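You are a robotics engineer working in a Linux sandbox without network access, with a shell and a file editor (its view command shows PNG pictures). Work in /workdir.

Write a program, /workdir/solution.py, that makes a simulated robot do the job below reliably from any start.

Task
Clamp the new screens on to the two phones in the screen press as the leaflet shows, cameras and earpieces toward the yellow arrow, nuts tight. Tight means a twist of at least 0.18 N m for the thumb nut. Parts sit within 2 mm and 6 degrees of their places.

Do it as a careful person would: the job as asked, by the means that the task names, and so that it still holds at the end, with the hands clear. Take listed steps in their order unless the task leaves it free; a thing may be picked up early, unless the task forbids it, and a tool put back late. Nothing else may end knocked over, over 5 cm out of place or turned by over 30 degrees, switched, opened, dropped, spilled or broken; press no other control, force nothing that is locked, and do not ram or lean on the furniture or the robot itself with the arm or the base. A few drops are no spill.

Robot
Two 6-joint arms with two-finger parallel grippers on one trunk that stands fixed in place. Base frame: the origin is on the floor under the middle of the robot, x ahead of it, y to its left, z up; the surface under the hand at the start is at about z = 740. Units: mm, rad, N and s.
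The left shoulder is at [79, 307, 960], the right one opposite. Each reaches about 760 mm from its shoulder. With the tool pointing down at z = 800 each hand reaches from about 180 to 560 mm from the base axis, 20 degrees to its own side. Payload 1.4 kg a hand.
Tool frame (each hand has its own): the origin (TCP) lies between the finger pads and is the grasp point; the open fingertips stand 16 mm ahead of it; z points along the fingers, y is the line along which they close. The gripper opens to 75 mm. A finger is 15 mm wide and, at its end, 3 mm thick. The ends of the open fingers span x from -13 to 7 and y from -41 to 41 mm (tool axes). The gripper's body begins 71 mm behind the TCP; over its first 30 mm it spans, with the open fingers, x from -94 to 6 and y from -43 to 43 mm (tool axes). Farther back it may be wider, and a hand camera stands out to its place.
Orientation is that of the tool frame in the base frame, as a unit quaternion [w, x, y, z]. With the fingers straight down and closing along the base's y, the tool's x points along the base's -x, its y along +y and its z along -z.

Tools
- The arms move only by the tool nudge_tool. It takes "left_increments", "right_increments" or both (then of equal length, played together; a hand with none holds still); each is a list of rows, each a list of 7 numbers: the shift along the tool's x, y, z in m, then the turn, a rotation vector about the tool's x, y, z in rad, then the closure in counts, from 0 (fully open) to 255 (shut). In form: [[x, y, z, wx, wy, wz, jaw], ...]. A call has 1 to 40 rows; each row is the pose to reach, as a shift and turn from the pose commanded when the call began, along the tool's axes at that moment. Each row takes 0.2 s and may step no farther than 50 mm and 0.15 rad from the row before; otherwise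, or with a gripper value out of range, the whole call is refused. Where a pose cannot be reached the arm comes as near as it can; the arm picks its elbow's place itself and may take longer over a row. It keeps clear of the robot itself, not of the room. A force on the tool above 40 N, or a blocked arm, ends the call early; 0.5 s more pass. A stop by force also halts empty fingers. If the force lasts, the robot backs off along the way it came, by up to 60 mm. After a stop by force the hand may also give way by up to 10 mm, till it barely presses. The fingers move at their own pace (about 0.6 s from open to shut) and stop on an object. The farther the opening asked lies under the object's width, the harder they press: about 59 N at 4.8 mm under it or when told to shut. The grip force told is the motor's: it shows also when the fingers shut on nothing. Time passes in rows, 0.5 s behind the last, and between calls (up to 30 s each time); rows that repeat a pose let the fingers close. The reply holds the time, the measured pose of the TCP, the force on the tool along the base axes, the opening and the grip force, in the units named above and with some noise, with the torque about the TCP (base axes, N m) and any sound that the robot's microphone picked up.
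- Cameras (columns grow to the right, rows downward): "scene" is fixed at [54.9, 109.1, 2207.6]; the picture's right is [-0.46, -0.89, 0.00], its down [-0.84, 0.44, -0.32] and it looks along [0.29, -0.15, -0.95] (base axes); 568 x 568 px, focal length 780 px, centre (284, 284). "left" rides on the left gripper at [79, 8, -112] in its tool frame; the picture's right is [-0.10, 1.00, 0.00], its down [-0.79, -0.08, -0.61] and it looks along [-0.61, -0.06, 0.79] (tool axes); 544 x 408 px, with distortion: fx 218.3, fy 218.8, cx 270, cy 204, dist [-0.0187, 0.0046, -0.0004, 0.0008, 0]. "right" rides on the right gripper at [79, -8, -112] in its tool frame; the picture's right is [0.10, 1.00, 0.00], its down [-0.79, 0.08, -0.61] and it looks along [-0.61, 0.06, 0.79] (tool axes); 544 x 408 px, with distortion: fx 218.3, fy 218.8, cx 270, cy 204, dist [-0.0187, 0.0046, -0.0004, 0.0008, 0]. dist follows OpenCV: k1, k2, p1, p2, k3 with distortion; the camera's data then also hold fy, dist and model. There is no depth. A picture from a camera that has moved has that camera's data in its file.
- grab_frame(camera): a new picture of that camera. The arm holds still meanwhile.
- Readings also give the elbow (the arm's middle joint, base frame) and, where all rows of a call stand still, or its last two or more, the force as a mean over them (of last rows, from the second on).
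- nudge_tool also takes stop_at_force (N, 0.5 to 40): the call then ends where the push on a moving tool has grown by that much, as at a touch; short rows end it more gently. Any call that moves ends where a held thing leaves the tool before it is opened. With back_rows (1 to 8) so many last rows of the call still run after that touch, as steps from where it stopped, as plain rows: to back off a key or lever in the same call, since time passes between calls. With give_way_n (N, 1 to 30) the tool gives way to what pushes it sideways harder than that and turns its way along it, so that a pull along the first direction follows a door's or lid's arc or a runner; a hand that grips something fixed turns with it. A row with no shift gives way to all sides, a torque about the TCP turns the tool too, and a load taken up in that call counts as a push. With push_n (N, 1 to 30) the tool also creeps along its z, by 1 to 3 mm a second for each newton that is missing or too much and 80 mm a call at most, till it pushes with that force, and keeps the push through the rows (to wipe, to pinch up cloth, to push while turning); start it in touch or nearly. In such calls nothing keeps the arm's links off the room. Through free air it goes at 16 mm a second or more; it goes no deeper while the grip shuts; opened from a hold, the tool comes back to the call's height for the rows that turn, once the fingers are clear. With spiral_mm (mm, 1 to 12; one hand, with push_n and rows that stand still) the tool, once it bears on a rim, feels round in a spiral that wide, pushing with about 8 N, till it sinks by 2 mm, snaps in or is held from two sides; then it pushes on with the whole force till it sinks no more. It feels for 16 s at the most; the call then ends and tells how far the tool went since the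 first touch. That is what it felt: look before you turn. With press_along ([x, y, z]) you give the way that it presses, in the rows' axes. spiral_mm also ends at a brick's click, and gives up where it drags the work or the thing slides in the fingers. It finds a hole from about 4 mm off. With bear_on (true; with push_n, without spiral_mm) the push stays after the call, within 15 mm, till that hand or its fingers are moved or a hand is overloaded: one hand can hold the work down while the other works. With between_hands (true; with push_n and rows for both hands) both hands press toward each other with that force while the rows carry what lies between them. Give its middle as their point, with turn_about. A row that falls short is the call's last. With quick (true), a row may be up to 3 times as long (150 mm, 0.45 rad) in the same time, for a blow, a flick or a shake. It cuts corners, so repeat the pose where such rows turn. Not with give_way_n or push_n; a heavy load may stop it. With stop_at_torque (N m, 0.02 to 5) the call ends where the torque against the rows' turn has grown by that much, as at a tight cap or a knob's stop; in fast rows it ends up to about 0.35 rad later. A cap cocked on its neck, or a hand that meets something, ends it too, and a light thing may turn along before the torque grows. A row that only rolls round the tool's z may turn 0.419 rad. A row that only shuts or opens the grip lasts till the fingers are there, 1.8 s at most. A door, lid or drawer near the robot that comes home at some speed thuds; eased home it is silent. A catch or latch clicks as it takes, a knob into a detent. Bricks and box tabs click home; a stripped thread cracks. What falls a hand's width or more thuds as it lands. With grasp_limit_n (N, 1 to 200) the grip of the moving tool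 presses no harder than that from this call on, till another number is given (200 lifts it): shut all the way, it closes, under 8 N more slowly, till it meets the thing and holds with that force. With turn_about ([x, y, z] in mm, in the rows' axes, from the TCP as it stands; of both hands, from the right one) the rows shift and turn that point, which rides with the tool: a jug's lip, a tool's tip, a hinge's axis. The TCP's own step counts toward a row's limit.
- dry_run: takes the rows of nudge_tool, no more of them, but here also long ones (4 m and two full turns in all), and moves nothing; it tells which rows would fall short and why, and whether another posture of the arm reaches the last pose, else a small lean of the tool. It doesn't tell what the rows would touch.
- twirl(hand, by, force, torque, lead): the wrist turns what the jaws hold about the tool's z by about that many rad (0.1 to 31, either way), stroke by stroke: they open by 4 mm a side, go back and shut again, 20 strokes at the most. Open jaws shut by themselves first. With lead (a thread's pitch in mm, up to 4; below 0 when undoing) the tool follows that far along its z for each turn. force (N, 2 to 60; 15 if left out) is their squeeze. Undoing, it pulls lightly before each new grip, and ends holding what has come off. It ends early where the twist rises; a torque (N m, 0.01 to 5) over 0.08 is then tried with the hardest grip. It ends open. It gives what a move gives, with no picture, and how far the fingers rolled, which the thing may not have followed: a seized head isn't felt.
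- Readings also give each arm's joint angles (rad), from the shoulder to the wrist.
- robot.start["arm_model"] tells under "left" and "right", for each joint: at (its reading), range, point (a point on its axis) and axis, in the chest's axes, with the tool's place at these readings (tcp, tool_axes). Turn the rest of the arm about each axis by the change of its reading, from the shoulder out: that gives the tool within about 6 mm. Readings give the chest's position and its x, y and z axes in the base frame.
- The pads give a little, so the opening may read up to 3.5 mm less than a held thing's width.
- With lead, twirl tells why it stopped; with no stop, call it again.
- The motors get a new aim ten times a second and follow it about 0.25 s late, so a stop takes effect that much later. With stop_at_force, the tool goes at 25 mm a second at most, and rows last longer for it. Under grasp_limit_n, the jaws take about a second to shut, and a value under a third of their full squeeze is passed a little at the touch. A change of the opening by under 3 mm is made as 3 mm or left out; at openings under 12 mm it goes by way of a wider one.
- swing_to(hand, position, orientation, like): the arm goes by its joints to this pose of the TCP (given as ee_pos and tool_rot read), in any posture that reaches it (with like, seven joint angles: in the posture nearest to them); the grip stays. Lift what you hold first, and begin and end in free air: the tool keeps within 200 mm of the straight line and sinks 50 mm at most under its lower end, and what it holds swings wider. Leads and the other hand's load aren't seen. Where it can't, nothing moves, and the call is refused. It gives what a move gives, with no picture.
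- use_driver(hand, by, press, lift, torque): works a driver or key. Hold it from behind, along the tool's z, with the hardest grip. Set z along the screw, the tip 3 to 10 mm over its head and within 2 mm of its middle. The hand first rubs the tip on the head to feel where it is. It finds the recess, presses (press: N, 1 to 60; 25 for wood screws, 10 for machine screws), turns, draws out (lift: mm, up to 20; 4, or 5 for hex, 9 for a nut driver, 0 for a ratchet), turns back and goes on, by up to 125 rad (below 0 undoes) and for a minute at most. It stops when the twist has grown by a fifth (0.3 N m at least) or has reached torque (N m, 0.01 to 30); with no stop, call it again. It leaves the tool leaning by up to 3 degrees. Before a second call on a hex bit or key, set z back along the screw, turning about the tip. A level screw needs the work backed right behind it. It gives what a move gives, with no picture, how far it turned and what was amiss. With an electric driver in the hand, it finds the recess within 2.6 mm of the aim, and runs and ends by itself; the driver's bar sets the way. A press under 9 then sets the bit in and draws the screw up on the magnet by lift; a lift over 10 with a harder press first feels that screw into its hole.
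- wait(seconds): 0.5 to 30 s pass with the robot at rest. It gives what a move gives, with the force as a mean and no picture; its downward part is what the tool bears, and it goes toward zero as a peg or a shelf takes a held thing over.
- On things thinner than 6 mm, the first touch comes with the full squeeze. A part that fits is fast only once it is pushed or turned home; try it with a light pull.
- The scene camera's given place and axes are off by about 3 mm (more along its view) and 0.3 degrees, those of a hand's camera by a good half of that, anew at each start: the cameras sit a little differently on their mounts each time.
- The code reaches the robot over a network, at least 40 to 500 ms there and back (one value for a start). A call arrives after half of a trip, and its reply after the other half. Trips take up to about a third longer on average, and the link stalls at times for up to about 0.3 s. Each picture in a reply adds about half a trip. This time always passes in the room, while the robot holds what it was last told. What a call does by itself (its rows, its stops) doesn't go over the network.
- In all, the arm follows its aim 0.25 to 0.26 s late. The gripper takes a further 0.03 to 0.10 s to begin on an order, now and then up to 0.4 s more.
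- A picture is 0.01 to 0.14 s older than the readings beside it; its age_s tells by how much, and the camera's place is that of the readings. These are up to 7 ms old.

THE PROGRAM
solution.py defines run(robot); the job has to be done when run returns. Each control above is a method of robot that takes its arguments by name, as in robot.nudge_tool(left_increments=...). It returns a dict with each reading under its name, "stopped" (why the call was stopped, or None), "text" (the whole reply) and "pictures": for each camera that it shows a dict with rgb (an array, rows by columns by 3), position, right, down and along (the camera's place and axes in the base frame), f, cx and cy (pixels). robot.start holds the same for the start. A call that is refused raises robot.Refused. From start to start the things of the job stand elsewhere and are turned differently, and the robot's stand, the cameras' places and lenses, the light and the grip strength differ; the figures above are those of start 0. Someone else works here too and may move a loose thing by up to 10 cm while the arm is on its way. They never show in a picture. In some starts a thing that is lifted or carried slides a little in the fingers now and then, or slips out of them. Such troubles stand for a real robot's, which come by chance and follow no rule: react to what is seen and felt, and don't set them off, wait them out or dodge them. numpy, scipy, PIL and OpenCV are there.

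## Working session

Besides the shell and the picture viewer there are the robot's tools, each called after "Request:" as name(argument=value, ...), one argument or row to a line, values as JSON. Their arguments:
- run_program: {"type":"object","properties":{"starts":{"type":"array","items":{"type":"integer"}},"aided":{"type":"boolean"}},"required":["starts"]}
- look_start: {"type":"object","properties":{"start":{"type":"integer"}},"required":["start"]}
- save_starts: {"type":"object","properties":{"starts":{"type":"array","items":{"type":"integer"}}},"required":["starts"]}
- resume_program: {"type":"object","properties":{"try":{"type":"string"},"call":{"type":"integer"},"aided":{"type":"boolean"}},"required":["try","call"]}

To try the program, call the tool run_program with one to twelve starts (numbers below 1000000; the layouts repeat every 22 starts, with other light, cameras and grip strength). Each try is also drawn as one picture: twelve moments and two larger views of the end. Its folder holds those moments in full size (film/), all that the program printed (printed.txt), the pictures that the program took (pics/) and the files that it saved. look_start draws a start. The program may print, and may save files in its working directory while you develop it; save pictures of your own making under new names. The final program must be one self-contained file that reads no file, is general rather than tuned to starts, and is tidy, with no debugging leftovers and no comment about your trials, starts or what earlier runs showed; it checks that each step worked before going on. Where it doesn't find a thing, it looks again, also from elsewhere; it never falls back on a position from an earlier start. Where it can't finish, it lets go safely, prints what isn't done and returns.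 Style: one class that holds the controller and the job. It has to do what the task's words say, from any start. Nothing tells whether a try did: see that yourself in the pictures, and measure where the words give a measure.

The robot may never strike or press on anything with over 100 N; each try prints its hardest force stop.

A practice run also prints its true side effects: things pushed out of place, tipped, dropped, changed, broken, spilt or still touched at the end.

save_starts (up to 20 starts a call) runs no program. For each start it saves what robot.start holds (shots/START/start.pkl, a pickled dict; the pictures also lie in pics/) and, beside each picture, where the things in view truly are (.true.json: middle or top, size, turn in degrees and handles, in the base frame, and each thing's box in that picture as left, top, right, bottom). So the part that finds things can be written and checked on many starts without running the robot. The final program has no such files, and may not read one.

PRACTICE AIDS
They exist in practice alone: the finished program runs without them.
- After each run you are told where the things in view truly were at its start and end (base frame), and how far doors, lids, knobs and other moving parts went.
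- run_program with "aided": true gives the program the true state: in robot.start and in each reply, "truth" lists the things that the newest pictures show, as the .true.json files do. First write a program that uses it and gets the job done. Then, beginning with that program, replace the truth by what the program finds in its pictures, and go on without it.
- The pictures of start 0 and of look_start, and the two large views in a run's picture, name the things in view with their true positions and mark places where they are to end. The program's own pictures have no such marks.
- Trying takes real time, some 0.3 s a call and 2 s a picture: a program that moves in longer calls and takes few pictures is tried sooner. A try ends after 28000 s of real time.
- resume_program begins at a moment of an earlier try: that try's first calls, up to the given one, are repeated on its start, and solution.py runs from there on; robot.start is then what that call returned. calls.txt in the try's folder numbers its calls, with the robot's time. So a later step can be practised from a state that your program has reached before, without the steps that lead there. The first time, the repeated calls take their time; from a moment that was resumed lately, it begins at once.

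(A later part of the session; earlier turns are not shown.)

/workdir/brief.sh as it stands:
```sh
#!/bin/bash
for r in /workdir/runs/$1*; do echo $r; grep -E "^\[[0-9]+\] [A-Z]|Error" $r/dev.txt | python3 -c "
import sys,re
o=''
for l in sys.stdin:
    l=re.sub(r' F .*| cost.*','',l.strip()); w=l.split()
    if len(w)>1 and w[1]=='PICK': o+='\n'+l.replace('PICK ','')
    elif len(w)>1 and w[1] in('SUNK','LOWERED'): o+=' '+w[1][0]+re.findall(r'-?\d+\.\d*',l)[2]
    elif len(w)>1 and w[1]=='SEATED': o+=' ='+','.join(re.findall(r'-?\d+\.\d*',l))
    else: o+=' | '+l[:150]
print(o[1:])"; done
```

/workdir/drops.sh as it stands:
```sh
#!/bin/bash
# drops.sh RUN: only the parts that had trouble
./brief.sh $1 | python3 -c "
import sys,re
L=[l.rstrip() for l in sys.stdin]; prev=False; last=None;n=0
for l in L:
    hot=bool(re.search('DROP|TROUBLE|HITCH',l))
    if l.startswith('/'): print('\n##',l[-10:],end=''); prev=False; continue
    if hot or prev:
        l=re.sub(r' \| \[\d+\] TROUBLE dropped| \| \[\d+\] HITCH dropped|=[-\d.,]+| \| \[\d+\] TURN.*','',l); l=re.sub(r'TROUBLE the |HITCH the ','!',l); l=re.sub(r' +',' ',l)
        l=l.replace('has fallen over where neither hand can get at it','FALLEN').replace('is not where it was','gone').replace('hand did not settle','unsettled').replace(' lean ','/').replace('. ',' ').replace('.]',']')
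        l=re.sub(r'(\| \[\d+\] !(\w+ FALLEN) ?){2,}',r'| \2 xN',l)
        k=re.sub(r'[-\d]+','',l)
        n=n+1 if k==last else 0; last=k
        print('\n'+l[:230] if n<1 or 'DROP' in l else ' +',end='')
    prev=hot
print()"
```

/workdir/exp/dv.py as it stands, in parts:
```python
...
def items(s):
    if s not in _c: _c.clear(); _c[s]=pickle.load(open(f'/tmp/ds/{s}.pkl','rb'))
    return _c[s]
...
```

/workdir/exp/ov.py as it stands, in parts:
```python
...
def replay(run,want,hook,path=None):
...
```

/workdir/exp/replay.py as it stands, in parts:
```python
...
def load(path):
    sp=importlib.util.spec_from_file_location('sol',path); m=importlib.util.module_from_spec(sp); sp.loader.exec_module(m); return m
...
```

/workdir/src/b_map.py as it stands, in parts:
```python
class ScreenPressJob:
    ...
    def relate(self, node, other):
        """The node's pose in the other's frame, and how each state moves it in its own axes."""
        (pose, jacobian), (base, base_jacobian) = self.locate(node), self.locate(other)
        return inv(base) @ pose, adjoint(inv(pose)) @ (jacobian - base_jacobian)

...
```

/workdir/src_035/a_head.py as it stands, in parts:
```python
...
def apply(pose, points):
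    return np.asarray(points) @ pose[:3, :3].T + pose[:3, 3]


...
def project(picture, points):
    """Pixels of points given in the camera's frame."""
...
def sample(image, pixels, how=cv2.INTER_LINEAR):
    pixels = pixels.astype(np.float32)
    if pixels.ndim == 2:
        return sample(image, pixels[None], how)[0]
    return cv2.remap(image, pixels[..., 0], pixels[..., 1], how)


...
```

View /workdir/v/a.png

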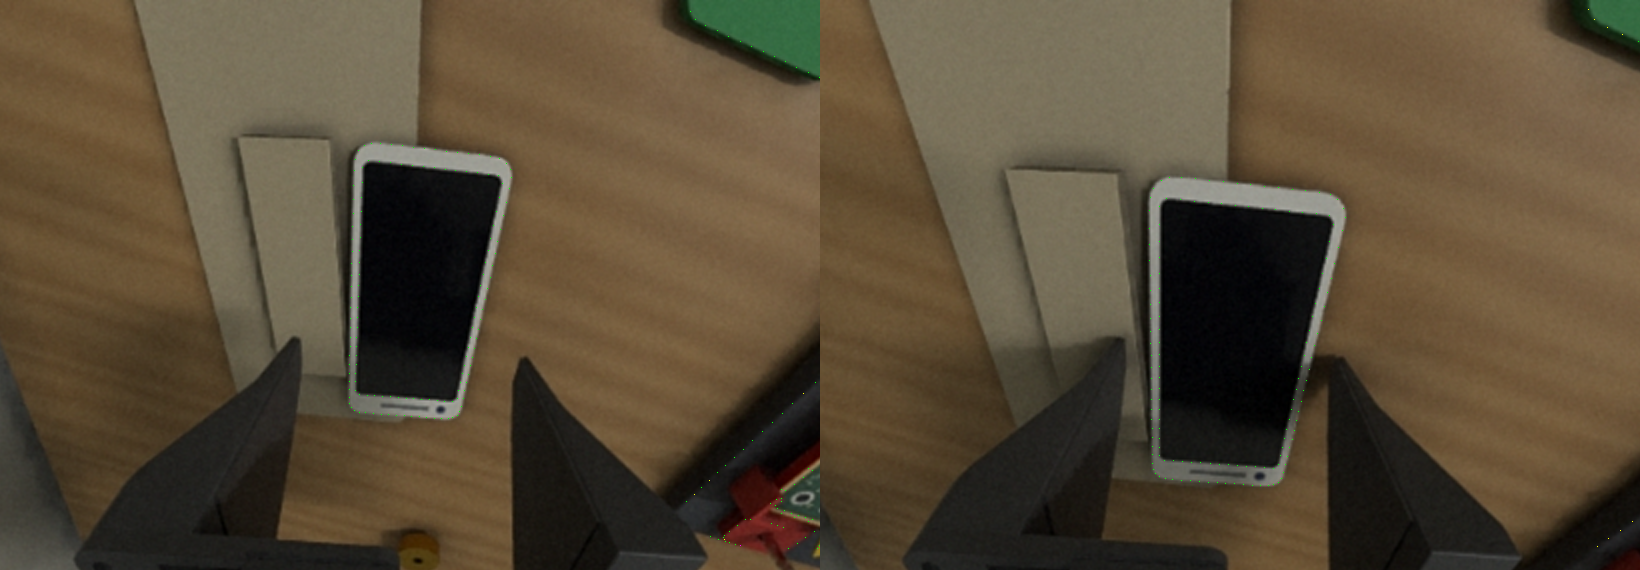

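```bash
cd /workdir && cat src/b_map.py && sed -n '1,60p' src/a_head.py && grep -n "def shape" -A75 src/a_head.py
```

```text
class ScreenPressJob:
    """Finds the parts, drives both arms and stacks the two bays of the press."""

    ARM_ERROR = spread(1.5, 1.5, 1.5, 0.3, 0.3, 0.3)
    TABLE_SLACK = spread(4, 4, 0.3, 0.2, 0.2, 3)
    GRIP_SLACK, FREE_SLACK = spread(0.4, 0.15, 2.5, 1, 4, 0.25), spread(2, 2, 2.5, 4, 4, 2)
    FRICTION = np.array([4, 14, 5, 7, 8, 7]) * 1e-3
    SIDESTEP = np.array([9, 0, 0, 0, -22, 20]) * 1e-3
    STIFFNESS = np.array([80, 80, 80, 10, 10, 10]) * 1e3
    JOINT_LOW = np.array([-1.5, -1.4, STRAIGHT + 0.3, -1.46, -1.46, -1.98])
    JOINT_HIGH = np.array([1.5, 1.9, 1.41, 1.46, 1.46, 1.98])
    CRUISE = 85.0
    TIP_HEIGHT = {"mould": 1.5, "phone": -0.5, "screen": -0.3, "pad": 1.3, "bar": 2.0, "nut": 5.0}
    SQUEEZE = {"mould": 40, "phone": 18, "screen": 10, "pad": 12, "bar": 45, "nut": 25}
    # How a dropped part may lie: its roll in degrees, and in how many directions that is tried.
    TUMBLES = {"mould": ((15, 2), (40, 2), (90, 2), (180, 1)), "bar": ((20, 2), (45, 2), (90, 1)),
               "nut": ((32, 8), (90, 12), (180, 1))}
    NUT_SQUEEZE, NUT_TORQUE = 50, 0.38
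    MOST_LEAN = {"mould": 35, "phone": 40, "screen": 40, "pad": 40, "bar": 35, "nut": 35}

    def __init__(self, robot):
        self.robot, self.reply = robot, robot.start
        self.nodes, self.cov = [], np.zeros((0, 0))
        self.floor = self.add_node(None, np.eye(4), np.zeros(6))
        self.table = self.add_node(self.floor, frame((0, 0, 740)), spread(0, 0, 7, 0.1, 0.1, 0))
        self.arms, self.things, self.spots = [], [], []
        self.wall, self.berth = -380.0, 5.0
        self.add_arm("right", -1)
        self.add_arm("left", 1)
        self.press = self.add_thing("press", press_shape())
        self.phones = [self.add_thing("phone", phone_shape(c), c, RISER) for c in ("blue", "red")]
        self.moulds = [self.add_thing("mould", mould_shape(c), c) for c in ("blue", "red")]
        self.pads = [self.add_thing("pad", pad_shape()) for _ in range(2)]
        white_screen, self.black_screen = [self.add_thing("screen", screen_shape(c), c, RISER) for c in ("white", "black")]
        self.screens = [self.black_screen, white_screen]
        self.bars = [self.add_thing("bar", bar_shape()) for _ in range(2)]
        self.nuts = [self.add_thing("nut", nut_shape()) for _ in range(4)]

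    # The map: a tree of frames whose errors share one covariance.

    def add_states(self, sigmas):
        first = len(self.cov)
        self.cov = np.pad(self.cov, (0, len(sigmas)))
        self.cov[first:, first:] = np.diag(np.square(sigmas))
        return slice(first, len(self.cov))

    def add_node(self, parent, local, sigmas, arm=None):
        node = SimpleNamespace(number=len(self.nodes), parent=parent, local=local, arm=arm, kind=None,
                               states=self.add_states(sigmas))
        self.nodes.append(node)
        return node

    def add_arm(self, name, side):
        """An arm with unknown errors, which add up to a few mm only in front of its shoulder."""
        arm = SimpleNamespace(name=name, side=side, shoulder=np.array([60, 300 * side, 960.0]),
                              errors=np.zeros(12), sag=np.zeros(6), gains=None, held=None, jaw=0,
                              anchored=False, parked=False, surveyed=False)
        arm.states = self.add_states(np.array([0.8, 1, 1, 3, 3, 3, 0, 0.7, 0.7, 2.5, 2.5, 2.5]) * DEG)
        arm.command = self.read_pose(arm)
        arm.mounts = [inv(arm.command) @ self.camera_pose(self.reply["pictures"][name])]
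        arm.foot = self.add_node(self.floor, frame(arm.shoulder), spread(15, 15, 15, 0.3, 0.3, 0))
        arm.tool = self.add_node(arm.foot, np.eye(4), self.ARM_ERROR, arm)
        arm.camera = self.add_node(arm.tool, arm.mounts[0], spread(1.8, 1.8, 2.5, 0.15, 0.15, 0.15))
        arm.joints = inverse(ORIGIN, hand_pose((290, 0, -80)))
        self.arms.append(arm)
        self.fuse(arm.tool, self.floor, np.diag([1, 1, 1, 0, 0, 0]) / 2.5**2, np.zeros(6))
        self.note_joints(arm, inverse(arm.shoulder, arm.command))

    def add_thing(self, kind, pieces, colour="", rest=0.0):
        thing = self.add_node(self.table, np.eye(4), np.zeros(6))
        vars(thing).update(kind=kind, name=f"{colour} {kind}".strip(), pieces=pieces, rest=rest,
                           size=np.r_[2 * pieces[0].outline.max(0), pieces[0].top], middle=pieces[0].corners.mean(0),
                           corners=np.vstack([piece.corners for piece in pieces]), last=None, stances=[],
                           found=False, known=False, tumbled=False, done=False, tight=False)
        self.things.append(thing)
        return thing

    def read_pose(self, arm):
        w, x, y, z = self.reply[f"{arm.name}_tool_rot"]
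        return frame(self.reply[f"{arm.name}_ee_pos"], Rotation.from_quat([x, y, z, w]).as_rotvec())

    def opening(self, arm):
        return self.reply[f"{arm.name}_gripper_width"]

    @staticmethod
    def camera_pose(picture):
        axes = np.array([picture["right"], picture["down"], picture["along"]]).T
        return frame(picture["position"], Rotation.from_matrix(axes).as_rotvec())

    @staticmethod
    def error_terms(arm, joints):
        """How an arm's offsets and its give under its own weight add to its joint angles."""
        pose, motions = forward(arm.shoulder, joints)
        centre = apply(pose, (-44, 0, -130))
        drop = -(motions[2] + np.cross(motions[3:].T, centre)[:, 2]) / 300
        return np.c_[np.eye(6), np.diag(drop - [0, 1, 1, 0, 0, 0])]

    def locate(self, node):
        """A frame's pose in the base frame, and how each state moves it."""
        if node.parent is not None:
            base, jacobian = self.locate(node.parent)
        else:
            base, jacobian = np.eye(4), np.zeros((6, len(self.cov)))
        if node.arm is not None:
            arm = node.arm
            terms = self.error_terms(arm, arm.joints)
            tool, motions = forward(ORIGIN, arm.joints + terms @ arm.errors)
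            jacobian[:, arm.states] = adjoint(base) @ motions @ terms
            base = base @ tool
        pose = base @ node.local
        jacobian[:, node.states] += adjoint(pose)
        return pose, jacobian

    def pose(self, node):
        return self.locate(node)[0]

    def relate(self, node, other):
        """The node's pose in the other's frame, and how each state moves it in its own axes."""
        (pose, jacobian), (base, base_jacobian) = self.locate(node), self.locate(other)
        return inv(base) @ pose, adjoint(inv(pose)) @ (jacobian - base_jacobian)

    def attach(self, node, parent):
        change = np.eye(len(self.cov))
        node.local, change[node.states] = self.relate(node, parent)
        node.parent, self.cov = parent, change @ self.cov @ change.T

    def loosen(self, node, sigmas, keep=1.0):
        """Makes a frame less certain. A nut is round, so its frame is never turned."""
        self.cov[node.states] *= keep
        self.cov[:, node.states] *= keep
        self.cov[node.states, node.states] += np.diag(np.square(sigmas) * (1, 1, 1, 1, 1, node.kind != "nut"))

    def fuse(self, node, other, information, pull):
        """Takes in a measurement of the node's pose in the other's frame, in information form."""
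        before, jacobian = self.relate(node, other)
        link = self.cov @ jacobian.T
        prior = jacobian @ link
        gain = link @ inv(np.eye(6) + information @ prior)
        goal = before @ unpack(jacobian @ gain @ pull)
        for _ in range(2):
            step = link @ solve(prior + 1e-12 * np.eye(6), pack(inv(self.relate(node, other)[0]) @ goal))
            for each in self.nodes:
                each.local = each.local @ unpack(step[each.states])
            for arm in self.arms:
                arm.errors = arm.errors + step[arm.states]
        self.cov = self.cov - gain @ information @ link.T
        self.cov = (self.cov + self.cov.T) / 2

    def note_joints(self, arm, joints):
        """Takes in new joint readings; the unexplained part of the arm's error fades as it moves."""
        keep = 0.93 * np.exp(-norm(joints - arm.joints) / 0.1)
        arm.joints = joints
        arm.tool.local = unpack(keep * pack(arm.tool.local))
        self.loosen(arm.tool, self.ARM_ERROR * np.sqrt(1 - keep**2), keep)

"""Clamps new screens on to two phones in a screen press.

The arms' readings are off by degrees, so the hand cameras do the measuring: outlines of
the parts are fitted to the pictures, and one Kalman filter joins the fits into a map of
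the parts and a model of each arm's errors. Units are mm, rad and N. Poses are 4 x 4
matrices; a part's x runs along it toward the arrow, and z = 0 is its underside.
"""
import itertools
from functools import partial
from types import SimpleNamespace

import cv2
import numpy as np
from numpy.linalg import inv, norm, solve
from scipy.optimize import linear_sum_assignment
from scipy.spatial.transform import Rotation

DEG = np.pi / 180
ORIGIN = (0, 0, 0)

# The press.
PLATE_TOP, BRACKET_TOP, POST_TOP, POST_X, BAY_Y = 14.0, 35.0, 62.7, 80.0, 46.0
RISER, BAR_TOP, THREAD_TOP, PITCH = 11.0, 48.3, 54.3, 1.0

# Colours as limits on log(red / green), log(blue / green) and brightness.
WOOD = np.array([140.0, 110.0, 76.0])
COLOURS = {
    "red": ((0.6, -0.5, 5), (9, 0.5, 999)),
    "blue": ((-9, 0.28, 5), (-0.22, 9, 999)),
    "green": ((-9, -0.8, 5), (-0.25, 0.08, 999)),
    "board": ((-9, -0.8, 5), (-0.01, 0.2, 110)),
    "cream": ((-0.08, -0.62, 50), (0.25, -0.06, 999)),
    "yellow": ((-0.05, -9, 5), (0.6, -0.56, 999)),
    "slate": ((-0.2, -0.17, 18), (0.13, 0.25, 110)),
    "black": ((-0.26, -0.22, 0), (0.2, 0.38, 75)),
    "grey": ((-0.13, -0.18, 40), (0.12, 0.2, 999)),
    "white": ((-0.13, -0.15, 70), (0.12, 0.2, 999)),
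    "wood": ((0.12, -0.62, 40), (0.4, -0.2, 999)),
}


def frame(shift=(0, 0, 0), turn=(0, 0, 0)):
    pose = np.eye(4)
    pose[:3, :3] = cv2.Rodrigues(np.array(turn, float))[0]
    pose[:3, 3] = shift
    return pose


def unpack(step):
    return frame(step[:3], step[3:])


def pack(pose):
    return np.r_[pose[:3, 3], Rotation.from_matrix(pose[:3, :3]).as_rotvec()]


def spin(angle):
    return frame(turn=(0, 0, angle))
```

```bash
cd /workdir && python3 -c "
import json,glob
for s in (0,1,2):
  f=glob.glob(f'shots/{s}/**/*scene*.true.json',recursive=True)[0]
  d=json.load(open(f))
  d=d if isinstance(d,list) else d.get('things',d)
  for t in d:
    if s==0 or 'screen' in str(t.get('name')) or 'tray' in str(t.get('name')): print(s,{k:v for k,v in t.items() if k!='box'})
"
```

```text
0 {'name': 'screen press', 'centre': [492.0, -148.0, 771.0], 'size': [180.0, 200.0, 63.0], 'yaw': -97.0, 'tilt': 0, 'foot_top_z': [740.0, 803.0]}
0 {'name': 'blue phone mould', 'centre': [515.0, 20.0, 751.0], 'size': [65.0, 184.0, 21.0], 'yaw': -92.0, 'tilt': 0, 'foot_top_z': [740.0, 761.0]}
0 {'name': 'screenless blue phone', 'centre': [349.0, 159.0, 754.0], 'size': [56.0, 118.0, 6.0], 'yaw': -87.0, 'tilt': 0, 'foot_top_z': [751.0, 758.0]}
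0 {'name': 'black phone screen', 'centre': [501.0, 168.0, 752.0], 'size': [56.0, 118.0, 3.0], 'yaw': -87.0, 'tilt': 0, 'foot_top_z': [751.0, 754.0]}
0 {'name': 'pressure pad', 'centre': [340.0, 21.0, 744.0], 'size': [56.0, 118.0, 7.0], 'yaw': -85.0, 'tilt': 0, 'foot_top_z': [740.0, 747.0]}
0 {'name': 'pressure bar', 'centre': [278.0, -133.0, 745.0], 'size': [30.0, 184.0, 10.0], 'yaw': 0.0, 'tilt': 0, 'foot_top_z': [740.0, 750.0]}
0 {'name': 'red phone mould', 'centre': [524.0, -315.0, 751.0], 'size': [65.0, 184.0, 21.0], 'yaw': -98.0, 'tilt': 0, 'foot_top_z': [740.0, 761.0]}
0 {'name': 'screenless red phone', 'centre': [429.0, -431.0, 754.0], 'size': [56.0, 118.0, 6.0], 'yaw': -102.0, 'tilt': 0, 'foot_top_z': [751.0, 758.0]}
0 {'name': 'white phone screen', 'centre': [578.0, -463.0, 752.0], 'size': [56.0, 118.0, 3.0], 'yaw': -102.0, 'tilt': 0, 'foot_top_z': [751.0, 754.0]}
0 {'name': 'pressure pad', 'centre': [341.0, -296.0, 744.0], 'size': [56.0, 118.0, 7.0], 'yaw': -81.0, 'tilt': 0, 'foot_top_z': [740.0, 747.0]}
0 {'name': 'pressure bar', 'centre': [333.0, -136.0, 745.0], 'size': [30.0, 184.0, 10.0], 'yaw': -3.0, 'tilt': 0, 'foot_top_z': [740.0, 750.0]}
0 {'name': 'thumb nut', 'centre': [665.0, 45.0, 748.0], 'size': [28.0, 28.0, 16.0], 'yaw': -115.0, 'tilt': 0, 'foot_top_z': [740.0, 756.0]}
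0 {'name': 'thumb nut', 'centre': [646.0, -8.0, 748.0], 'size': [28.0, 28.0, 16.0], 'yaw': -46.0, 'tilt': 0, 'foot_top_z': [740.0, 756.0]}
0 {'name': 'thumb nut', 'centre': [664.0, -205.0, 748.0], 'size': [28.0, 28.0, 16.0], 'yaw': 51.0, 'tilt': 0, 'foot_top_z': [740.0, 756.0]}
0 {'name': 'thumb nut', 'centre': [657.0, -312.0, 748.0], 'size': [28.0, 28.0, 16.0], 'yaw': 178.0, 'tilt': 0, 'foot_top_z': [740.0, 756.0]}
0 {'name': 'return box right front ear', 'centre': [368.0, 414.0, 742.0], 'handles': [[350.0, 419.0, 742.0]], 'moves': 'turns', 'axis': [0.04, 1.0, 0.0], 'pivot': [393.0, 413.0, 742.0], 'now': 0.0, 'shut_open': [90.0, 0.0]}
1 {'name': 'screen press', 'centre': [402.0, -222.0, 773.0], 'size': [180.0, 200.0, 63.0], 'yaw': -108.0, 'tilt': 0, 'foot_top_z': [742.0, 805.0]}
1 {'name': 'screenless blue phone', 'centre': [365.0, 64.0, 756.0], 'size': [56.0, 118.0, 6.0], 'yaw': -109.0, 'tilt': 0, 'foot_top_z': [753.0, 760.0]}
1 {'name': 'black phone screen', 'centre': [509.0, 14.0, 754.0], 'size': [56.0, 118.0, 3.0], 'yaw': -109.0, 'tilt': 0, 'foot_top_z': [753.0, 756.0]}
1 {'name': 'screenless red phone', 'centre': [183.0, -513.0, 756.0], 'size': [56.0, 118.0, 6.0], 'yaw': -93.0, 'tilt': 0, 'foot_top_z': [753.0, 760.0]}
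1 {'name': 'white phone screen', 'centre': [335.0, -520.0, 754.0], 'size': [56.0, 118.0, 3.0], 'yaw': -93.0, 'tilt': 0, 'foot_top_z': [753.0, 756.0]}
2 {'name': 'screen press', 'centre': [411.0, -141.0, 766.0], 'size': [180.0, 200.0, 63.0], 'yaw': -94.0, 'tilt': 0, 'foot_top_z': [735.0, 797.0]}
2 {'name': 'screenless blue phone', 'centre': [284.0, 141.0, 749.0], 'size': [56.0, 118.0, 6.0], 'yaw': -84.0, 'tilt': 0, 'foot_top_z': [746.0, 752.0]}
2 {'name': 'black phone screen', 'centre': [435.0, 158.0, 747.0], 'size': [56.0, 118.0, 3.0], 'yaw': -84.0, 'tilt': 0, 'foot_top_z': [746.0, 748.0]}
2 {'name': 'screenless red phone', 'centre': [300.0, -415.0, 749.0], 'size': [56.0, 118.0, 6.0], 'yaw': -96.0, 'tilt': 0, 'foot_top_z': [746.0, 752.0]}
2 {'name': 'white phone screen', 'centre': [452.0, -431.0, 747.0], 'size': [56.0, 118.0, 3.0], 'yaw': -96.0, 'tilt': 0, 'foot_top_z': [746.0, 748.0]}
```

```bash
cd /workdir && cat exp/ov.py exp/mkck.py exp/x9.py exp/ed.py; sed -n '/^def prism\|^def piece/,$p' src/a_head.py | head -130; ls exp
```

```text
"""ov.py RUN:call[,call] ... [--zoom]: overlays from several runs, using each run's own program, starting from the nearest checkpoint"""
import sys,re; sys.path.insert(0,'/workdir/exp')
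from replay import *
def replay(run,want,hook,path=None):
    m=load(path or folder(run)+"/solution.py"); m.checkpoint=lambda j:None; rb=Play(run,max(want))
    cks=[int(re.findall(r'ck(\d+)',f)[0]) for f in glob.glob(folder(run)+'/ck*.pkl')]
    class J(m.Dev):
        def track(s,view,*a,**k):
            super().track(view,*a,**k)
            if len(rb.log) in want: hook(m,s,view,len(rb.log))
    job=m.restore(J,rb) if m.STATE else J(rb)
    import io,contextlib
    try:
        with contextlib.redirect_stdout(io.StringIO()): m.script(job)
    except End: pass
    return job
if __name__=='__main__':
    ims=[]; zoom='--zoom' in sys.argv
    for a in sys.argv[1:]:
        if a[0]=='-': continue
        run,c=a.split(':'); replay(run,list(map(int,c.split(','))),lambda m,s,v,k: ims.append(overlay(m,s,v,4 if zoom else 2)))
    ims=[im[300:860,720:1440] if zoom else im[:570,130:950] for im in ims]
    if len(ims)>1: ims+=[ims[0]*0]*(len(ims)%2); ims=[np.hstack(ims[i:i+2]) for i in range(0,len(ims),2)]
    cv2.imwrite('/workdir/v/a.png',np.vstack(ims)[...,::-1])
"""mkck.py RUN call: checkpoint at the first advance() at or after this call"""
from dv import *
import io,contextlib
run=sys.argv[1]; want=int(sys.argv[2]); o=load(folder(run)+'/solution.py'); o.checkpoint=lambda j:None; rb=Play(run,10**6)
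class J(o.Dev):
    def advance(s,*a):
        if len(rb.log)>=want:
            d={k:v for k,v in vars(s).items() if k not in('robot','view')}; d['reply']={k:v for k,v in s.reply.items() if k!='pictures'}
            pickle.dump(d,open(f'{folder(run)}/ck{len(rb.log)}.pkl','wb')); print(len(rb.log),file=sys.stderr); raise End
        return super().advance(*a)
try:
    with contextlib.redirect_stdout(io.StringIO()): o.script(o.restore(J,rb) if o.STATE else J(rb))
except End: pass
Dev.survey = lambda s, things, near=None: (near is None and STATE is not None) or ScreenPressJob.survey(s, things, near)
Dev.clamp = lambda s: None
def script(job): job.run()
def run(robot): devrun(robot, script)
import re
def sub(path,old,new,n=1):
    p='/workdir/src/'+[f for f in __import__('os').listdir('/workdir/src') if f.startswith(path)][0]; s=open(p).read()
    assert s.count(old)>=1,('missing',old[:70]); assert n!=1 or s.count(old)==1,('many',old[:70]); open(p,'w').write(s.replace(old,new))
def method(path,name,new):
    p='/workdir/src/'+[f for f in __import__('os').listdir('/workdir/src') if f.startswith(path)][0]; s=open(p).read()
    m=re.search(r'^    def '+name+r'\(.*?(?=^    def |^    @|^    # |\Z)',s,re.S|re.M); assert m,name
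    open(p,'w').write(s[:m.start()]+(new.strip('\n')+'\n\n' if new else '')+s[m.end():])
def prism(outline, bottom, top, colour=None, hole=False, noise=1.0):
    """A convex piece of a part, with points along its upper edge. Without a colour it only hides others."""
    points, along = [], []
    corners = outline[::-1] if hole else outline
    for start, side in zip(corners, np.roll(corners, -1, 0) - corners):
        count = max(1, round(norm(side) ** 0.75 / 1.5))
        points += [(*(start + side * (i + 0.5) / count), top) for i in range(count)]
        along += [(*(side / norm(side)), 0)] * count
    return SimpleNamespace(outline=outline, bottom=bottom, top=top, colour=colour, hole=hole, noise=noise,
                           points=np.array(points), along=np.array(along),
                           corners=np.array([(x, y, z) for x, y in outline for z in (bottom, top)]))


def contours(piece, eye):
    """Points and directions of a piece's rim toward the eye, of its other rim, and of the lines where its walls turn away."""
    other = piece.points - (0, 0, piece.top - piece.bottom)
    way = 1 if 2 * eye[2] > piece.top + piece.bottom else -1
    sides = np.roll(piece.outline, -1, 0) - piece.outline
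    facing = ((eye[:2] - piece.outline) * sides[:, ::-1]) @ (1, -1) > 0
    lines = np.reshape([(*piece.outline[i], z, 0, 0, -1 if facing[i] else 1)
                        for i in np.flatnonzero(facing != np.roll(facing, 1))
                        for z in np.arange(piece.bottom + 1.5, piece.top - 1, 1.6)], (-1, 6))
    return np.vstack([*(piece.points, other)[::way], lines[:, :3]]), np.vstack([way * piece.along] * 2 + [lines[:, 3:]])


def mark(outline, height, colour, noise=1.0):
    return prism(outline, height, height, colour, noise=noise)


def holes(places, radius, height, colour):
    return [prism(disc(x, 0, radius), height, height, colour, hole=True) for x in places]


def press_shape():
    paint = PLATE_TOP + 0.2
    return [prism(box(-99.9, 99.9, -89.7, 89.7), 0, PLATE_TOP - 0.5, "slate"),
            mark(box(-65, 65, 31, 61), paint, "blue"),
            mark(box(-65, 65, -61, -31), paint, "red"),
            mark(np.array([[70.3, -13.1], [92.5, 0], [70.3, 13.1]]), paint, "yellow"),
            *[prism(disc(x, y, 3), PLATE_TOP, POST_TOP) for x in (POST_X, -POST_X) for y in (BAY_Y, -BAY_Y)]]


def mould_shape(colour):
    pieces = [prism(rounded(92.1, 18, 5), 0, 8, colour), *holes((POST_X, -POST_X), 3.5, 8, colour)]
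    for x, y in itertools.product((1, -1), repeat=2):
        pieces += [prism(box(45.5 * x, 63.5 * x, 18 * y, 32.5 * y), 0, 8),
                   prism(box(45.5 * x, 63.5 * x, 29.8 * y, 32.5 * y), 8, 21, colour),
                   prism(box(60.8 * x, 63.5 * x, 14.5 * y, 32.5 * y), 8, 21, colour)]
    return pieces


def phone_shape(colour):
    return [prism(rounded(59, 28, 6.5), 0, 6.4), mark(rounded(58.2, 27.1, 6), 6.45, "cream", 1.2),
            mark(rounded(56.2, 25.1, 4), 6.5, "board", 1.2), mark(box(-42.6, 24.6, -23, 23), 6.5, colour, 1.2),
            mark(box(29.3, 50.6, -2.5, 20), 6.5, "white")]


def screen_shape(colour):
    display = [mark(box(-53.7, 47.7, -25.05, 25.05), 2.7, "black")] if colour == "white" else []
    return [prism(rounded(59, 28, 6.7), 0.6, 2.7, colour), *display]


def pad_shape():
    return [prism(rounded(59, 28, 7), 0, 7.2, "green")]


def bar_shape():
    return [prism(rounded(92, 15, 5), 0, 10, "grey"), *holes((POST_X, -POST_X), 3.5, 10, "grey")]


def nut_shape():
    return [prism(disc(0, 0, 13.65, 32), 4.8, 16, "yellow"), prism(disc(0, 0, 6.7), 0, 4.8, "yellow"),
            *holes((0,), 3.3, 16, "yellow"), *holes((0,), 3.3, 0, "yellow")]


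# A finger's corners in the tool frame (y outward from its pad), and the lines that outline it.
FINGER = np.array([(7, 0, 16), (7, 2.8, 16), (7.1, 7.6, -11.3), (6.9, 23.3, -48.1), (15.6, 17.6, -62),
                   (-7.3, 0, 14.5), (-36, 0, -27), (15, 0, -70)])
FINGER_LINES = [(1, 2, 8), (2, 3, 16), (3, 4, 5), (6, 5, 16)]
RACK = np.array([(26.8, -30, -74.1), (26.8, 30, -74.1)])


def lattice(low, high, pitch):
    axes = [np.linspace(a, b, int(np.ceil((b - a) / pitch)) + 1) for a, b in zip(low, high)]
    return np.array(list(itertools.product(*axes)))


# Points that fill a finger, and the rest of the hand with its camera.
FINGER_POINTS = np.vstack([lattice((-7.3 - 0.68 * (16 - z), 0, z), (7, np.interp(-z, (-16, 11, 48), (2.8, 7.6, 23)), z), 6)
                           for z in (16, 12, 8, 3, -3, -11, -20, -30, -40, -50, -60)])
CAMERA = (79, 0, -112)
BODY_POINTS = np.vstack([lattice((-94, -46, -101), (10, 46, -71), 12), lattice((-84, -40, -200), (-4, 40, -101), 25),
                         lattice((0, -12, -124), (65, 12, -108), 10),
                         apply(frame(CAMERA, (0, -0.66, 0)), lattice((-14, -22, -19), (14, 22, 9), 10))])
SIGHT_LINE = np.linspace((0, 0, 14), CAMERA, 30)

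# The platform that the arms stand on.
PLATFORM = np.array([(-80, -440, 780), (168, 440, 853)])
PLATFORM_POINTS = lattice(PLATFORM[0], PLATFORM[1] + 3, 20)


def box_distance(points, low, high):
    beyond = np.maximum(low - points, points - high)
    return norm(np.maximum(beyond, 0), axis=1) + np.minimum(beyond.max(1), 0)


def eased(rows):
    """Shares of a move, row by row, that starts and ends gently."""
    return (1 - np.cos(np.linspace(0, np.pi, int(np.ceil(rows)) + 1)[1:])) / 2


def blend(start, end, share):
    step = pack(inv(start) @ end)
    return start @ unpack(share * step)


def project(picture, points):
    """Pixels of points given in the camera's frame."""
    x, y = np.moveaxis(points[..., :2] / np.maximum(points[..., 2:], 5), -1, 0)
    k1, k2, p1, p2, k3 = picture.get("dist", np.zeros(5))
    r = np.minimum(x * x + y * y, 4)
    bulge = 1 + r * (k1 + r * (k2 + r * k3)) + 2 * np.clip(p1 * y + p2 * x, -0.01, 0.01)
    return np.stack([picture["f"] * (x * bulge + p2 * r) + picture["cx"] - 0.5,
                     picture.get("fy", picture["f"]) * (y * bulge + p1 * r) + picture["cy"] - 0.5], -1)


def sample(image, pixels, how=cv2.INTER_LINEAR):
    pixels = pixels.astype(np.float32)
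    if pixels.ndim == 2:
        return sample(image, pixels[None], how)[0]
b1.py
b2.py
base.py
c1.py
c2.py
c3.py
c4.py
c5.py
c6.py
c7.py
cal.py
ck.py
dev.py
dg.py
ds.py
dsn.py
dv.py
e1.py
e2.py
e3.py
ed.py
fake.py
g1.py
k1.py
k2.py
k3.py
k4.py
mkck.py
nutcov.py
ov.py
p1.py
p2.py
p3.py
q1.py
q2.py
q3.py
r1.py
r10.py
r11.py
r12.py
r2.py
r3.py
r4.py
r5.py
r6.py
r7.py
r8.py
r9.py
replay.py
s1.py
s2.py
srch.py
t1.py
t2.py
txt.py
vis0.py
x1.py
x2.py
x3.py
x4.py
x5.py
x6.py
x7.py
x8.py
x9.py
z.py
z1.py
z2.py
z3.py
z4.py
z5.py
```

```bash
cd /workdir && cat > exp/riser.py <<'E'
# top-down rectified pictures around the riser spots
from ov import *
ims=[]
def hook(m,s,view,k):
    for spot in s.spots:
        if spot[2,3]>5:
            g=np.stack(np.meshgrid(np.arange(-110,110,.5),np.arange(60,-60,-.5),0),-1)[:,:,0]
            pts=m.apply(s.relate(s.table,view.arm.camera)[0]@spot,g)
            px=m.project(view.picture,pts)
            if m.sample(view.free,px,cv2.INTER_NEAREST)[80:160,130:310].mean()>.6 and np.linalg.norm(pts[120,220])<300:
                im=m.sample(view.picture['rgb'],px).copy(); im=np.clip(im*1.5,0,255).astype(np.uint8)
                im[120::20,::4]=im[120::-20,::4]=255; im[::4,220::20]=255; im[::4,220::-20]=255
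                im[120,:]=(255,0,0); im[:,220]=(255,0,0)
                ims.append(im); print(k,spot[:3,3].round())
for a in sys.argv[1:]:
    run,c=a.split(':'); replay(run,list(map(int,c.split(','))),hook)
ims+=[ims[0]*0]*(-len(ims)%3)
cv2.imwrite('/workdir/v/a.png',np.vstack([np.hstack(ims[i:i+3]) for i in range(0,len(ims),3)])[...,::-1])
E
python3 exp/riser.py 039_start1:175,177; ./drops.sh 039_start2/ ; ./drops.sh 039_start5; ./drops.sh 039_start21
```

```text
## /calls.txt
## /ck111.pkl
## /ck126.pkl
## /ck158.pkl
## 2/ck16.pkl
## /ck170.pkl
## /ck209.pkl
## /ck248.pkl
## 2/ck27.pkl
## /ck291.pkl
## /ck330.pkl
## /ck369.pkl
## /ck408.pkl
## /ck447.pkl
## /ck486.pkl
## 2/ck51.pkl
## /ck525.pkl
## /ck564.pkl
## 2/ck77.pkl
## 2/ck97.pkl
## t2/dev.txt
## tart2/film
## 2/film.png
## t2/log.pkl
## tart2/pics
## rinted.txt
## olution.py

## 039_start5
[14] red mould right/5 | [24] DROP red mould [ -3 -48 70]
[31] red mould right/5 S-5.3 L26.1 L13.4 L13.7 L13.1 L13.6 L13.4 L13.2 L13 L13.3 L12.8 L13.5 L13.1 L13 L13.2 | [73] !red mould is stuck S-5.7 L26.5 L13.2 L12.9 L13.3 L13.2 L13.2 L13.1 L13.1 L13 L12.8 L13.3 L12.8 L12.8 L13.4 | [107
[150] red mould right/5 S-3.3 L34.4 L17.9 L13.7 L13.6 L13.4 L13.4 L13 L13.3 L13.3 L13 L13 L13.2 L12.8 L12.9 | [196] !red mould is stuck S-5.7 L27.1 L13.3 L12.9 L12.7 L12.7 L13.1 L12.7 L12.9 L13.2 L12.7 L12.6 L12.9 L12.7 L12.5 | [2
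[277] red mould right/-5 S-4.9 | [299] !red mould has shifted in the fingers S-3.2 L27.5 L13.8 L13.6 L13.7 L13.7 L13.5 L13.6 L13.4 L13.1 L13.5 L13.6 L12.8 L13.1 L13 | [341] !red mould is stuck S-0.8 S-4.1 L31.3 L13 L13.5 L13.4 L13
[386] red mould right/15 S-4.2 L28.9 | [408] !red mould has shifted in the fingers S-4.3 L34.8 | [420] !red mould has shifted in the fingers S-3.9 | [430] !red mould has shifted in the fingers | [430] !red mould has shifted in the
[437] red mould right/-5 S-3.8 | [465] !red mould has shifted in the fingers S-1.9 | [481] !red mould has shifted in the fingers S-1.3 S-3.6 | [505] !red mould has shifted in the fingers | [505] !red mould has shifted in the finge
[512] red mould right/15 S-4.3 | [534] !red mould has shifted in the fingers S-3.5 L33.9 | [546] !red mould has shifted in the fingers | [548] !red mould has shifted in the fingers | [548] !red mould has shifted in the fingers | [
[557] red mould right/5 S-4.4 L34.5 L24.5 L13.2 L13.1 L13.1 L12.9 L13.1 L13.3 L13.5 L13.2 L13.3 L13.2 L13.2 L13.4 | [599] !red mould is stuck S-0.2 S-4.4 L27.1 L13 L13.2 L13.4 L13.3 L13.3 L13.2 L13.5 L13.4 L13 L13.3 L13.4 L13 L13.
[684] red mould right/25 S-3.1 | [706] !red mould has shifted in the fingers S-3.5 L34.3 | [718] !red mould has shifted in the fingers S-5.1 | [730] !red mould has shifted in the fingers | [730] !red mould has shifted in the finge
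[737] red mould right/25 S-4.9 | [755] !red mould has shifted in the fingers S-0.7 S-4.1 | [773] !red mould has shifted in the fingers S-3.8 L34.8 L19.5 L13.4 L13.1 L13.1 L13.1 | [795] !red mould has shifted in the fingers | [795]
[802] red mould right/-5 S-4.9 L27.6 L12.9 L13.1 L13.2 L13.5 L13.5 L13.5 L13.3 L13.5 L13.5 L13.2 L13.4 L13.5 L13.1 | [848] !red mould is stuck S-4.6 L29.5 L13.6 L13.5 L13.5 L13.1 L13.2 L13.2 L13.4 L13.4 L13.4 L13.1 L12.9 L13.3 L13
[925] red mould right/15 S-5 L28.8 L13.2 L13.8 L13.3 L13.2 L13 L13 L12.9 L13 L12.9 | [967] !red mould has shifted in the fingers S-3.3 L30.3 | [981] !red mould has shifted in the fingers S-5.6 L27.6 L12.9 L13 | [997] !red mould ha

## 39_start21
[18] red mould right/5 | [28] DROP red mould [ 1 -62 68]
[31] red mould right/5 S-4.6 L28.5 L0.6 
[59] blue mould left/35 | [69] DROP blue mould [-3 46 72]
[90] blue mould right/27 | [93] !blue mould gone + + + + + + + + + +grep: /workdir/runs/039_start2/calls.txt/dev.txt: Not a directory
grep: /workdir/runs/039_start2/ck111.pkl/dev.txt: Not a directory
grep: /workdir/runs/039_start2/ck126.pkl/dev.txt: Not a directory
grep: /workdir/runs/039_start2/ck158.pkl/dev.txt: Not a directory
grep: /workdir/runs/039_start2/ck16.pkl/dev.txt: Not a directory
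grep: /workdir/runs/039_start2/ck170.pkl/dev.txt: Not a directory
grep: /workdir/runs/039_start2/ck209.pkl/dev.txt: Not a directory
grep: /workdir/runs/039_start2/ck248.pkl/dev.txt: Not a directory
grep: /workdir/runs/039_start2/ck27.pkl/dev.txt: Not a directory
grep: /workdir/runs/039_start2/ck291.pkl/dev.txt: Not a directory
grep: /workdir/runs/039_start2/ck330.pkl/dev.txt: Not a directory
grep: /workdir/runs/039_start2/ck369.pkl/dev.txt: Not a directory
grep: /workdir/runs/039_start2/ck408.pkl/dev.txt: Not a directory
grep: /workdir/runs/039_start2/ck447.pkl/dev.txt: Not a directory
grep: /workdir/runs/039_start2/ck486.pkl/dev.txt: Not a directory
grep: /workdir/runs/039_start2/ck51.pkl/dev.txt: Not a directory
grep: /workdir/runs/039_start2/ck525.pkl/dev.txt: Not a directory
grep: /workdir/runs/039_start2/ck564.pkl/dev.txt: Not a directory
grep: /workdir/runs/039_start2/ck77.pkl/dev.txt: Not a directory
grep: /workdir/runs/039_start2/ck97.pkl/dev.txt: Not a directory
grep: /workdir/runs/039_start2/dev.txt/dev.txt: Not a directory
grep: /workdir/runs/039_start2/film/dev.txt: No such file or directory
grep: /workdir/runs/039_start2/film.png/dev.txt: Not a directory
grep: /workdir/runs/039_start2/log.pkl/dev.txt: Not a directory
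grep: /workdir/runs/039_start2/pics/dev.txt: No such file or directory
grep: /workdir/runs/039_start2/printed.txt/dev.txt: Not a directory
grep: /workdir/runs/039_start2/solution.py/dev.txt: Not a directory
```

View /workdir/v/a.png

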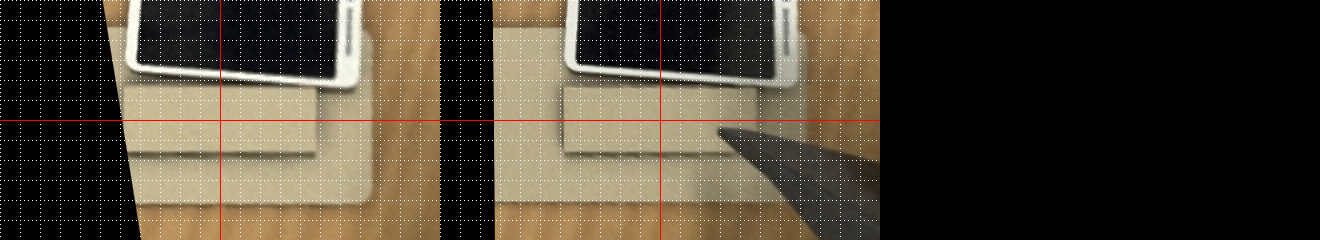

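```bash
cd /workdir && cat exp/srch.py; grep -E "^\[(2[5-9]|3[0-9])\] +(see|PICK)" runs/039_start5/dev.txt | cut -c1-150;  grep -E "^\[(6[4-9]|7[0-5])\] +(see|PICK)" runs/039_start17/dev.txt | cut -c1-150; grep -E "^\[(7[0-9]|8[0-9]|9[0-9])\] +(see|PICK)" runs/039_start21/dev.txt | cut -c1-150; python3 exp/ov.py 039_start5:31,33 039_start17:68,70
```

```text
"""srch.py RUN call...: rerun the search at these calls with the current code"""
from dv import *
import io,contextlib,time
run=sys.argv[1]; want=list(map(int,sys.argv[2:])); o=load(folder(run)+'/solution.py'); o.checkpoint=lambda j:None; rb=Play(run,max(want)); S=[]
class J(o.Dev):
    def search(s,view,t):
        if len(rb.log) in want: S.append((len(rb.log),pickle.dumps({k:v for k,v in vars(s).items() if k not in('robot','view')}),view.arm.name,t.number,rb.all[len(rb.log)-1][2]))
        super().search(view,t)
try:
    with contextlib.redirect_stdout(io.StringIO()): o.script(o.restore(J,rb) if o.STATE else J(rb))
except End: pass
ims=[]
for k,st,an,n,pic in S:
    job=m.Dev.__new__(m.Dev); vars(job).update(pickle.loads(st)); m.upgrade(job); job.robot=m.SimpleNamespace(log=[],grab_frame=lambda **k:decode(pic)); job.note_joints=lambda *a:None
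    view=job.take_view([a for a in job.arms if a.name==an][0]); t=job.nodes[n]; C=[]; job.debug=lambda w,t,p,f: f and C.append((round(f.quality,2),round(f.clarity,2),round(f.share,2),round(f.strain),int(np.arccos((p@m.unpack(f.step))[2,2])/D)))
    t0=time.time(); job.search(view,t); b={}
    for c in sorted(C): b[round(c[4]/45)]="%.2f,%.2f,%.1f,%d,%d"%c
    print(k,t.name,t.found and (m.apply(t.local,t.middle).round().tolist(),t.local[:3,2].round(1).tolist()),len(C),f'{time.time()-t0:.0f}s',*sorted(b.values())[::-1])
    if t.found:
        im=overlay(m,job,view,3); x,y=(m.project(view.picture,job.relate(t,view.arm.camera)[0][:3,3])*3).astype(int); r=110 if t.kind=='nut' else 300
        ims.append(cv2.resize(np.pad(im,((r,r),(r,r),(0,0)))[y:y+2*r,x:x+2*r],(440,440) if r<200 else (600,600),interpolation=0))
        if t.tumbled:
            t0=time.time()
            try: p,pl=job.plan_tipping(t); print('    ',p.arm.name,round(p.lean/D),round(p.cost),pl[:3,3],pl[:3,2],(pl@p.grip)[:3,2],f'{time.time()-t0:.0f}s')
            except RuntimeError as e: print('    ',e)
if ims: sheet([cv2.resize(i,(500,500),interpolation=0) for i in ims[:6]])
[27]       see pre:0.89/1 blumou:0.92/0 whiscr:0.99/0 pad:1.00/0 nut:1.00/0 
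[29]       see pre:0.96/1 bar:1.00/0 blumou:0.89/0 bar:1.00/0 pad:1.00/0 
[31]       see pre:0.89/0 blumou:0.96/0 pad:1.00/0 whiscr:1.00/0 nut:1.00/0 
[31] PICK red mould right lean 5 cost 5 [-0.9  0.  18. ] at [ 466.5 -291.1  769.4]
[33]       see redmou:0.66/0 pre:1.00/1 whiscr:0.97/0 blumou:0.96/0 nut:0.98/0 pad:1.00/0 
[35]       see redmou:0.74/0 pre:1.00/0 whiscr:0.98/0 blumou:0.92/0 nut:0.89/0 blascr:0.93/1 
[37]       see redmou:0.77/0 pre:1.00/0 whiscr:0.96/0 blumou:0.92/0 nut:0.89/0 blascr:0.93/0 [ -0.9  -0.2  17.4   0.2 175.4   1. ]
[39]       see pre:0.95/0 redmou:0.58/0 blumou:0.96/0 whiscr:0.98/0 nut:0.92/0 nut:0.89/0 [ -0.9  -0.2  17.2   0.3 175.3   1.2]
[66]       see pre:0.94/1 redmou:0.93/0 blascr:0.88/0 nut:0.84/0 nut:0.95/0 
[68]       see pre:0.93/0 redmou:0.94/0 blascr:0.87/0 nut:0.94/0 nut:0.93/0 
[68] PICK blue mould left lean 30 cost 33 [ 5.4 -0.  18.9] at [514.5  16.4 756.3]
[70]       see blumou:0.55/0 pre:0.98/0 redmou:0.87/0 blascr:0.97/0 nut:0.77/0 nut:0.81/0 
[72]       see blumou:0.69/0 pre:0.95/0 redmou:0.85/0 blascr:0.91/1 nut:0.58/0 nut:0.57/2 
[74]       see blumou:0.68/0 pre:0.95/0 redmou:0.80/0 blascr:0.92/0 nut:0.58/0 whiscr:0.89/0 
[73]       see pre:0.76/1 redmou:0.92/0 blascr:0.97/3 blupho:0.97/0 nut:0.90/0 
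[75]       see pre:0.70/1 redmou:0.96/0 pad:1.00/0 blascr:0.98/1 nut:0.93/0 
[77]       see pre:0.86/2 redmou:0.97/0 blascr:1.00/0 nut:0.95/0 nut:0.93/0 
[79]       see pre:0.65/0 bar:1.00/0 redmou:0.96/0 bar:1.00/0 pad:1.00/0 
[81]       see pre:0.71/2 redmou:0.87/0 blascr:0.98/5 whiscr:0.97/1 nut:0.91/0 
[84]       see pre:0.68/1 bar:1.00/0 pad:1.00/0 bar:1.00/0 redmou:0.91/0 
[86]       see pre:0.77/3 redmou:0.95/0 blascr:0.99/1 blupho:0.98/0 nut:0.94/0 
[88]       see pre:0.64/0 pad:1.00/0 blupho:0.99/0 bar:1.00/0 bar:1.00/0 
[90]       see pre:0.66/0 blascr:0.95/0 blupho:1.00/0 redmou:0.91/0 nut:0.98/0 
[90] PICK blue mould right lean 27 cost 8 [4.5 8.9 4. ] at [508.2 -45.4 772.4]
[93]       see pre:0.84/2 redmou:0.88/0 blascr:0.87/0 nut:0.67/0 
[96]       see pre:0.79/0 redmou:0.93/0 blascr:0.97/2 blupho:0.97/0 nut:0.96/0 
[98]       see pre:0.67/1 redmou:0.96/0 pad:1.00/0 blascr:0.93/1 blupho:0.87/0 
```

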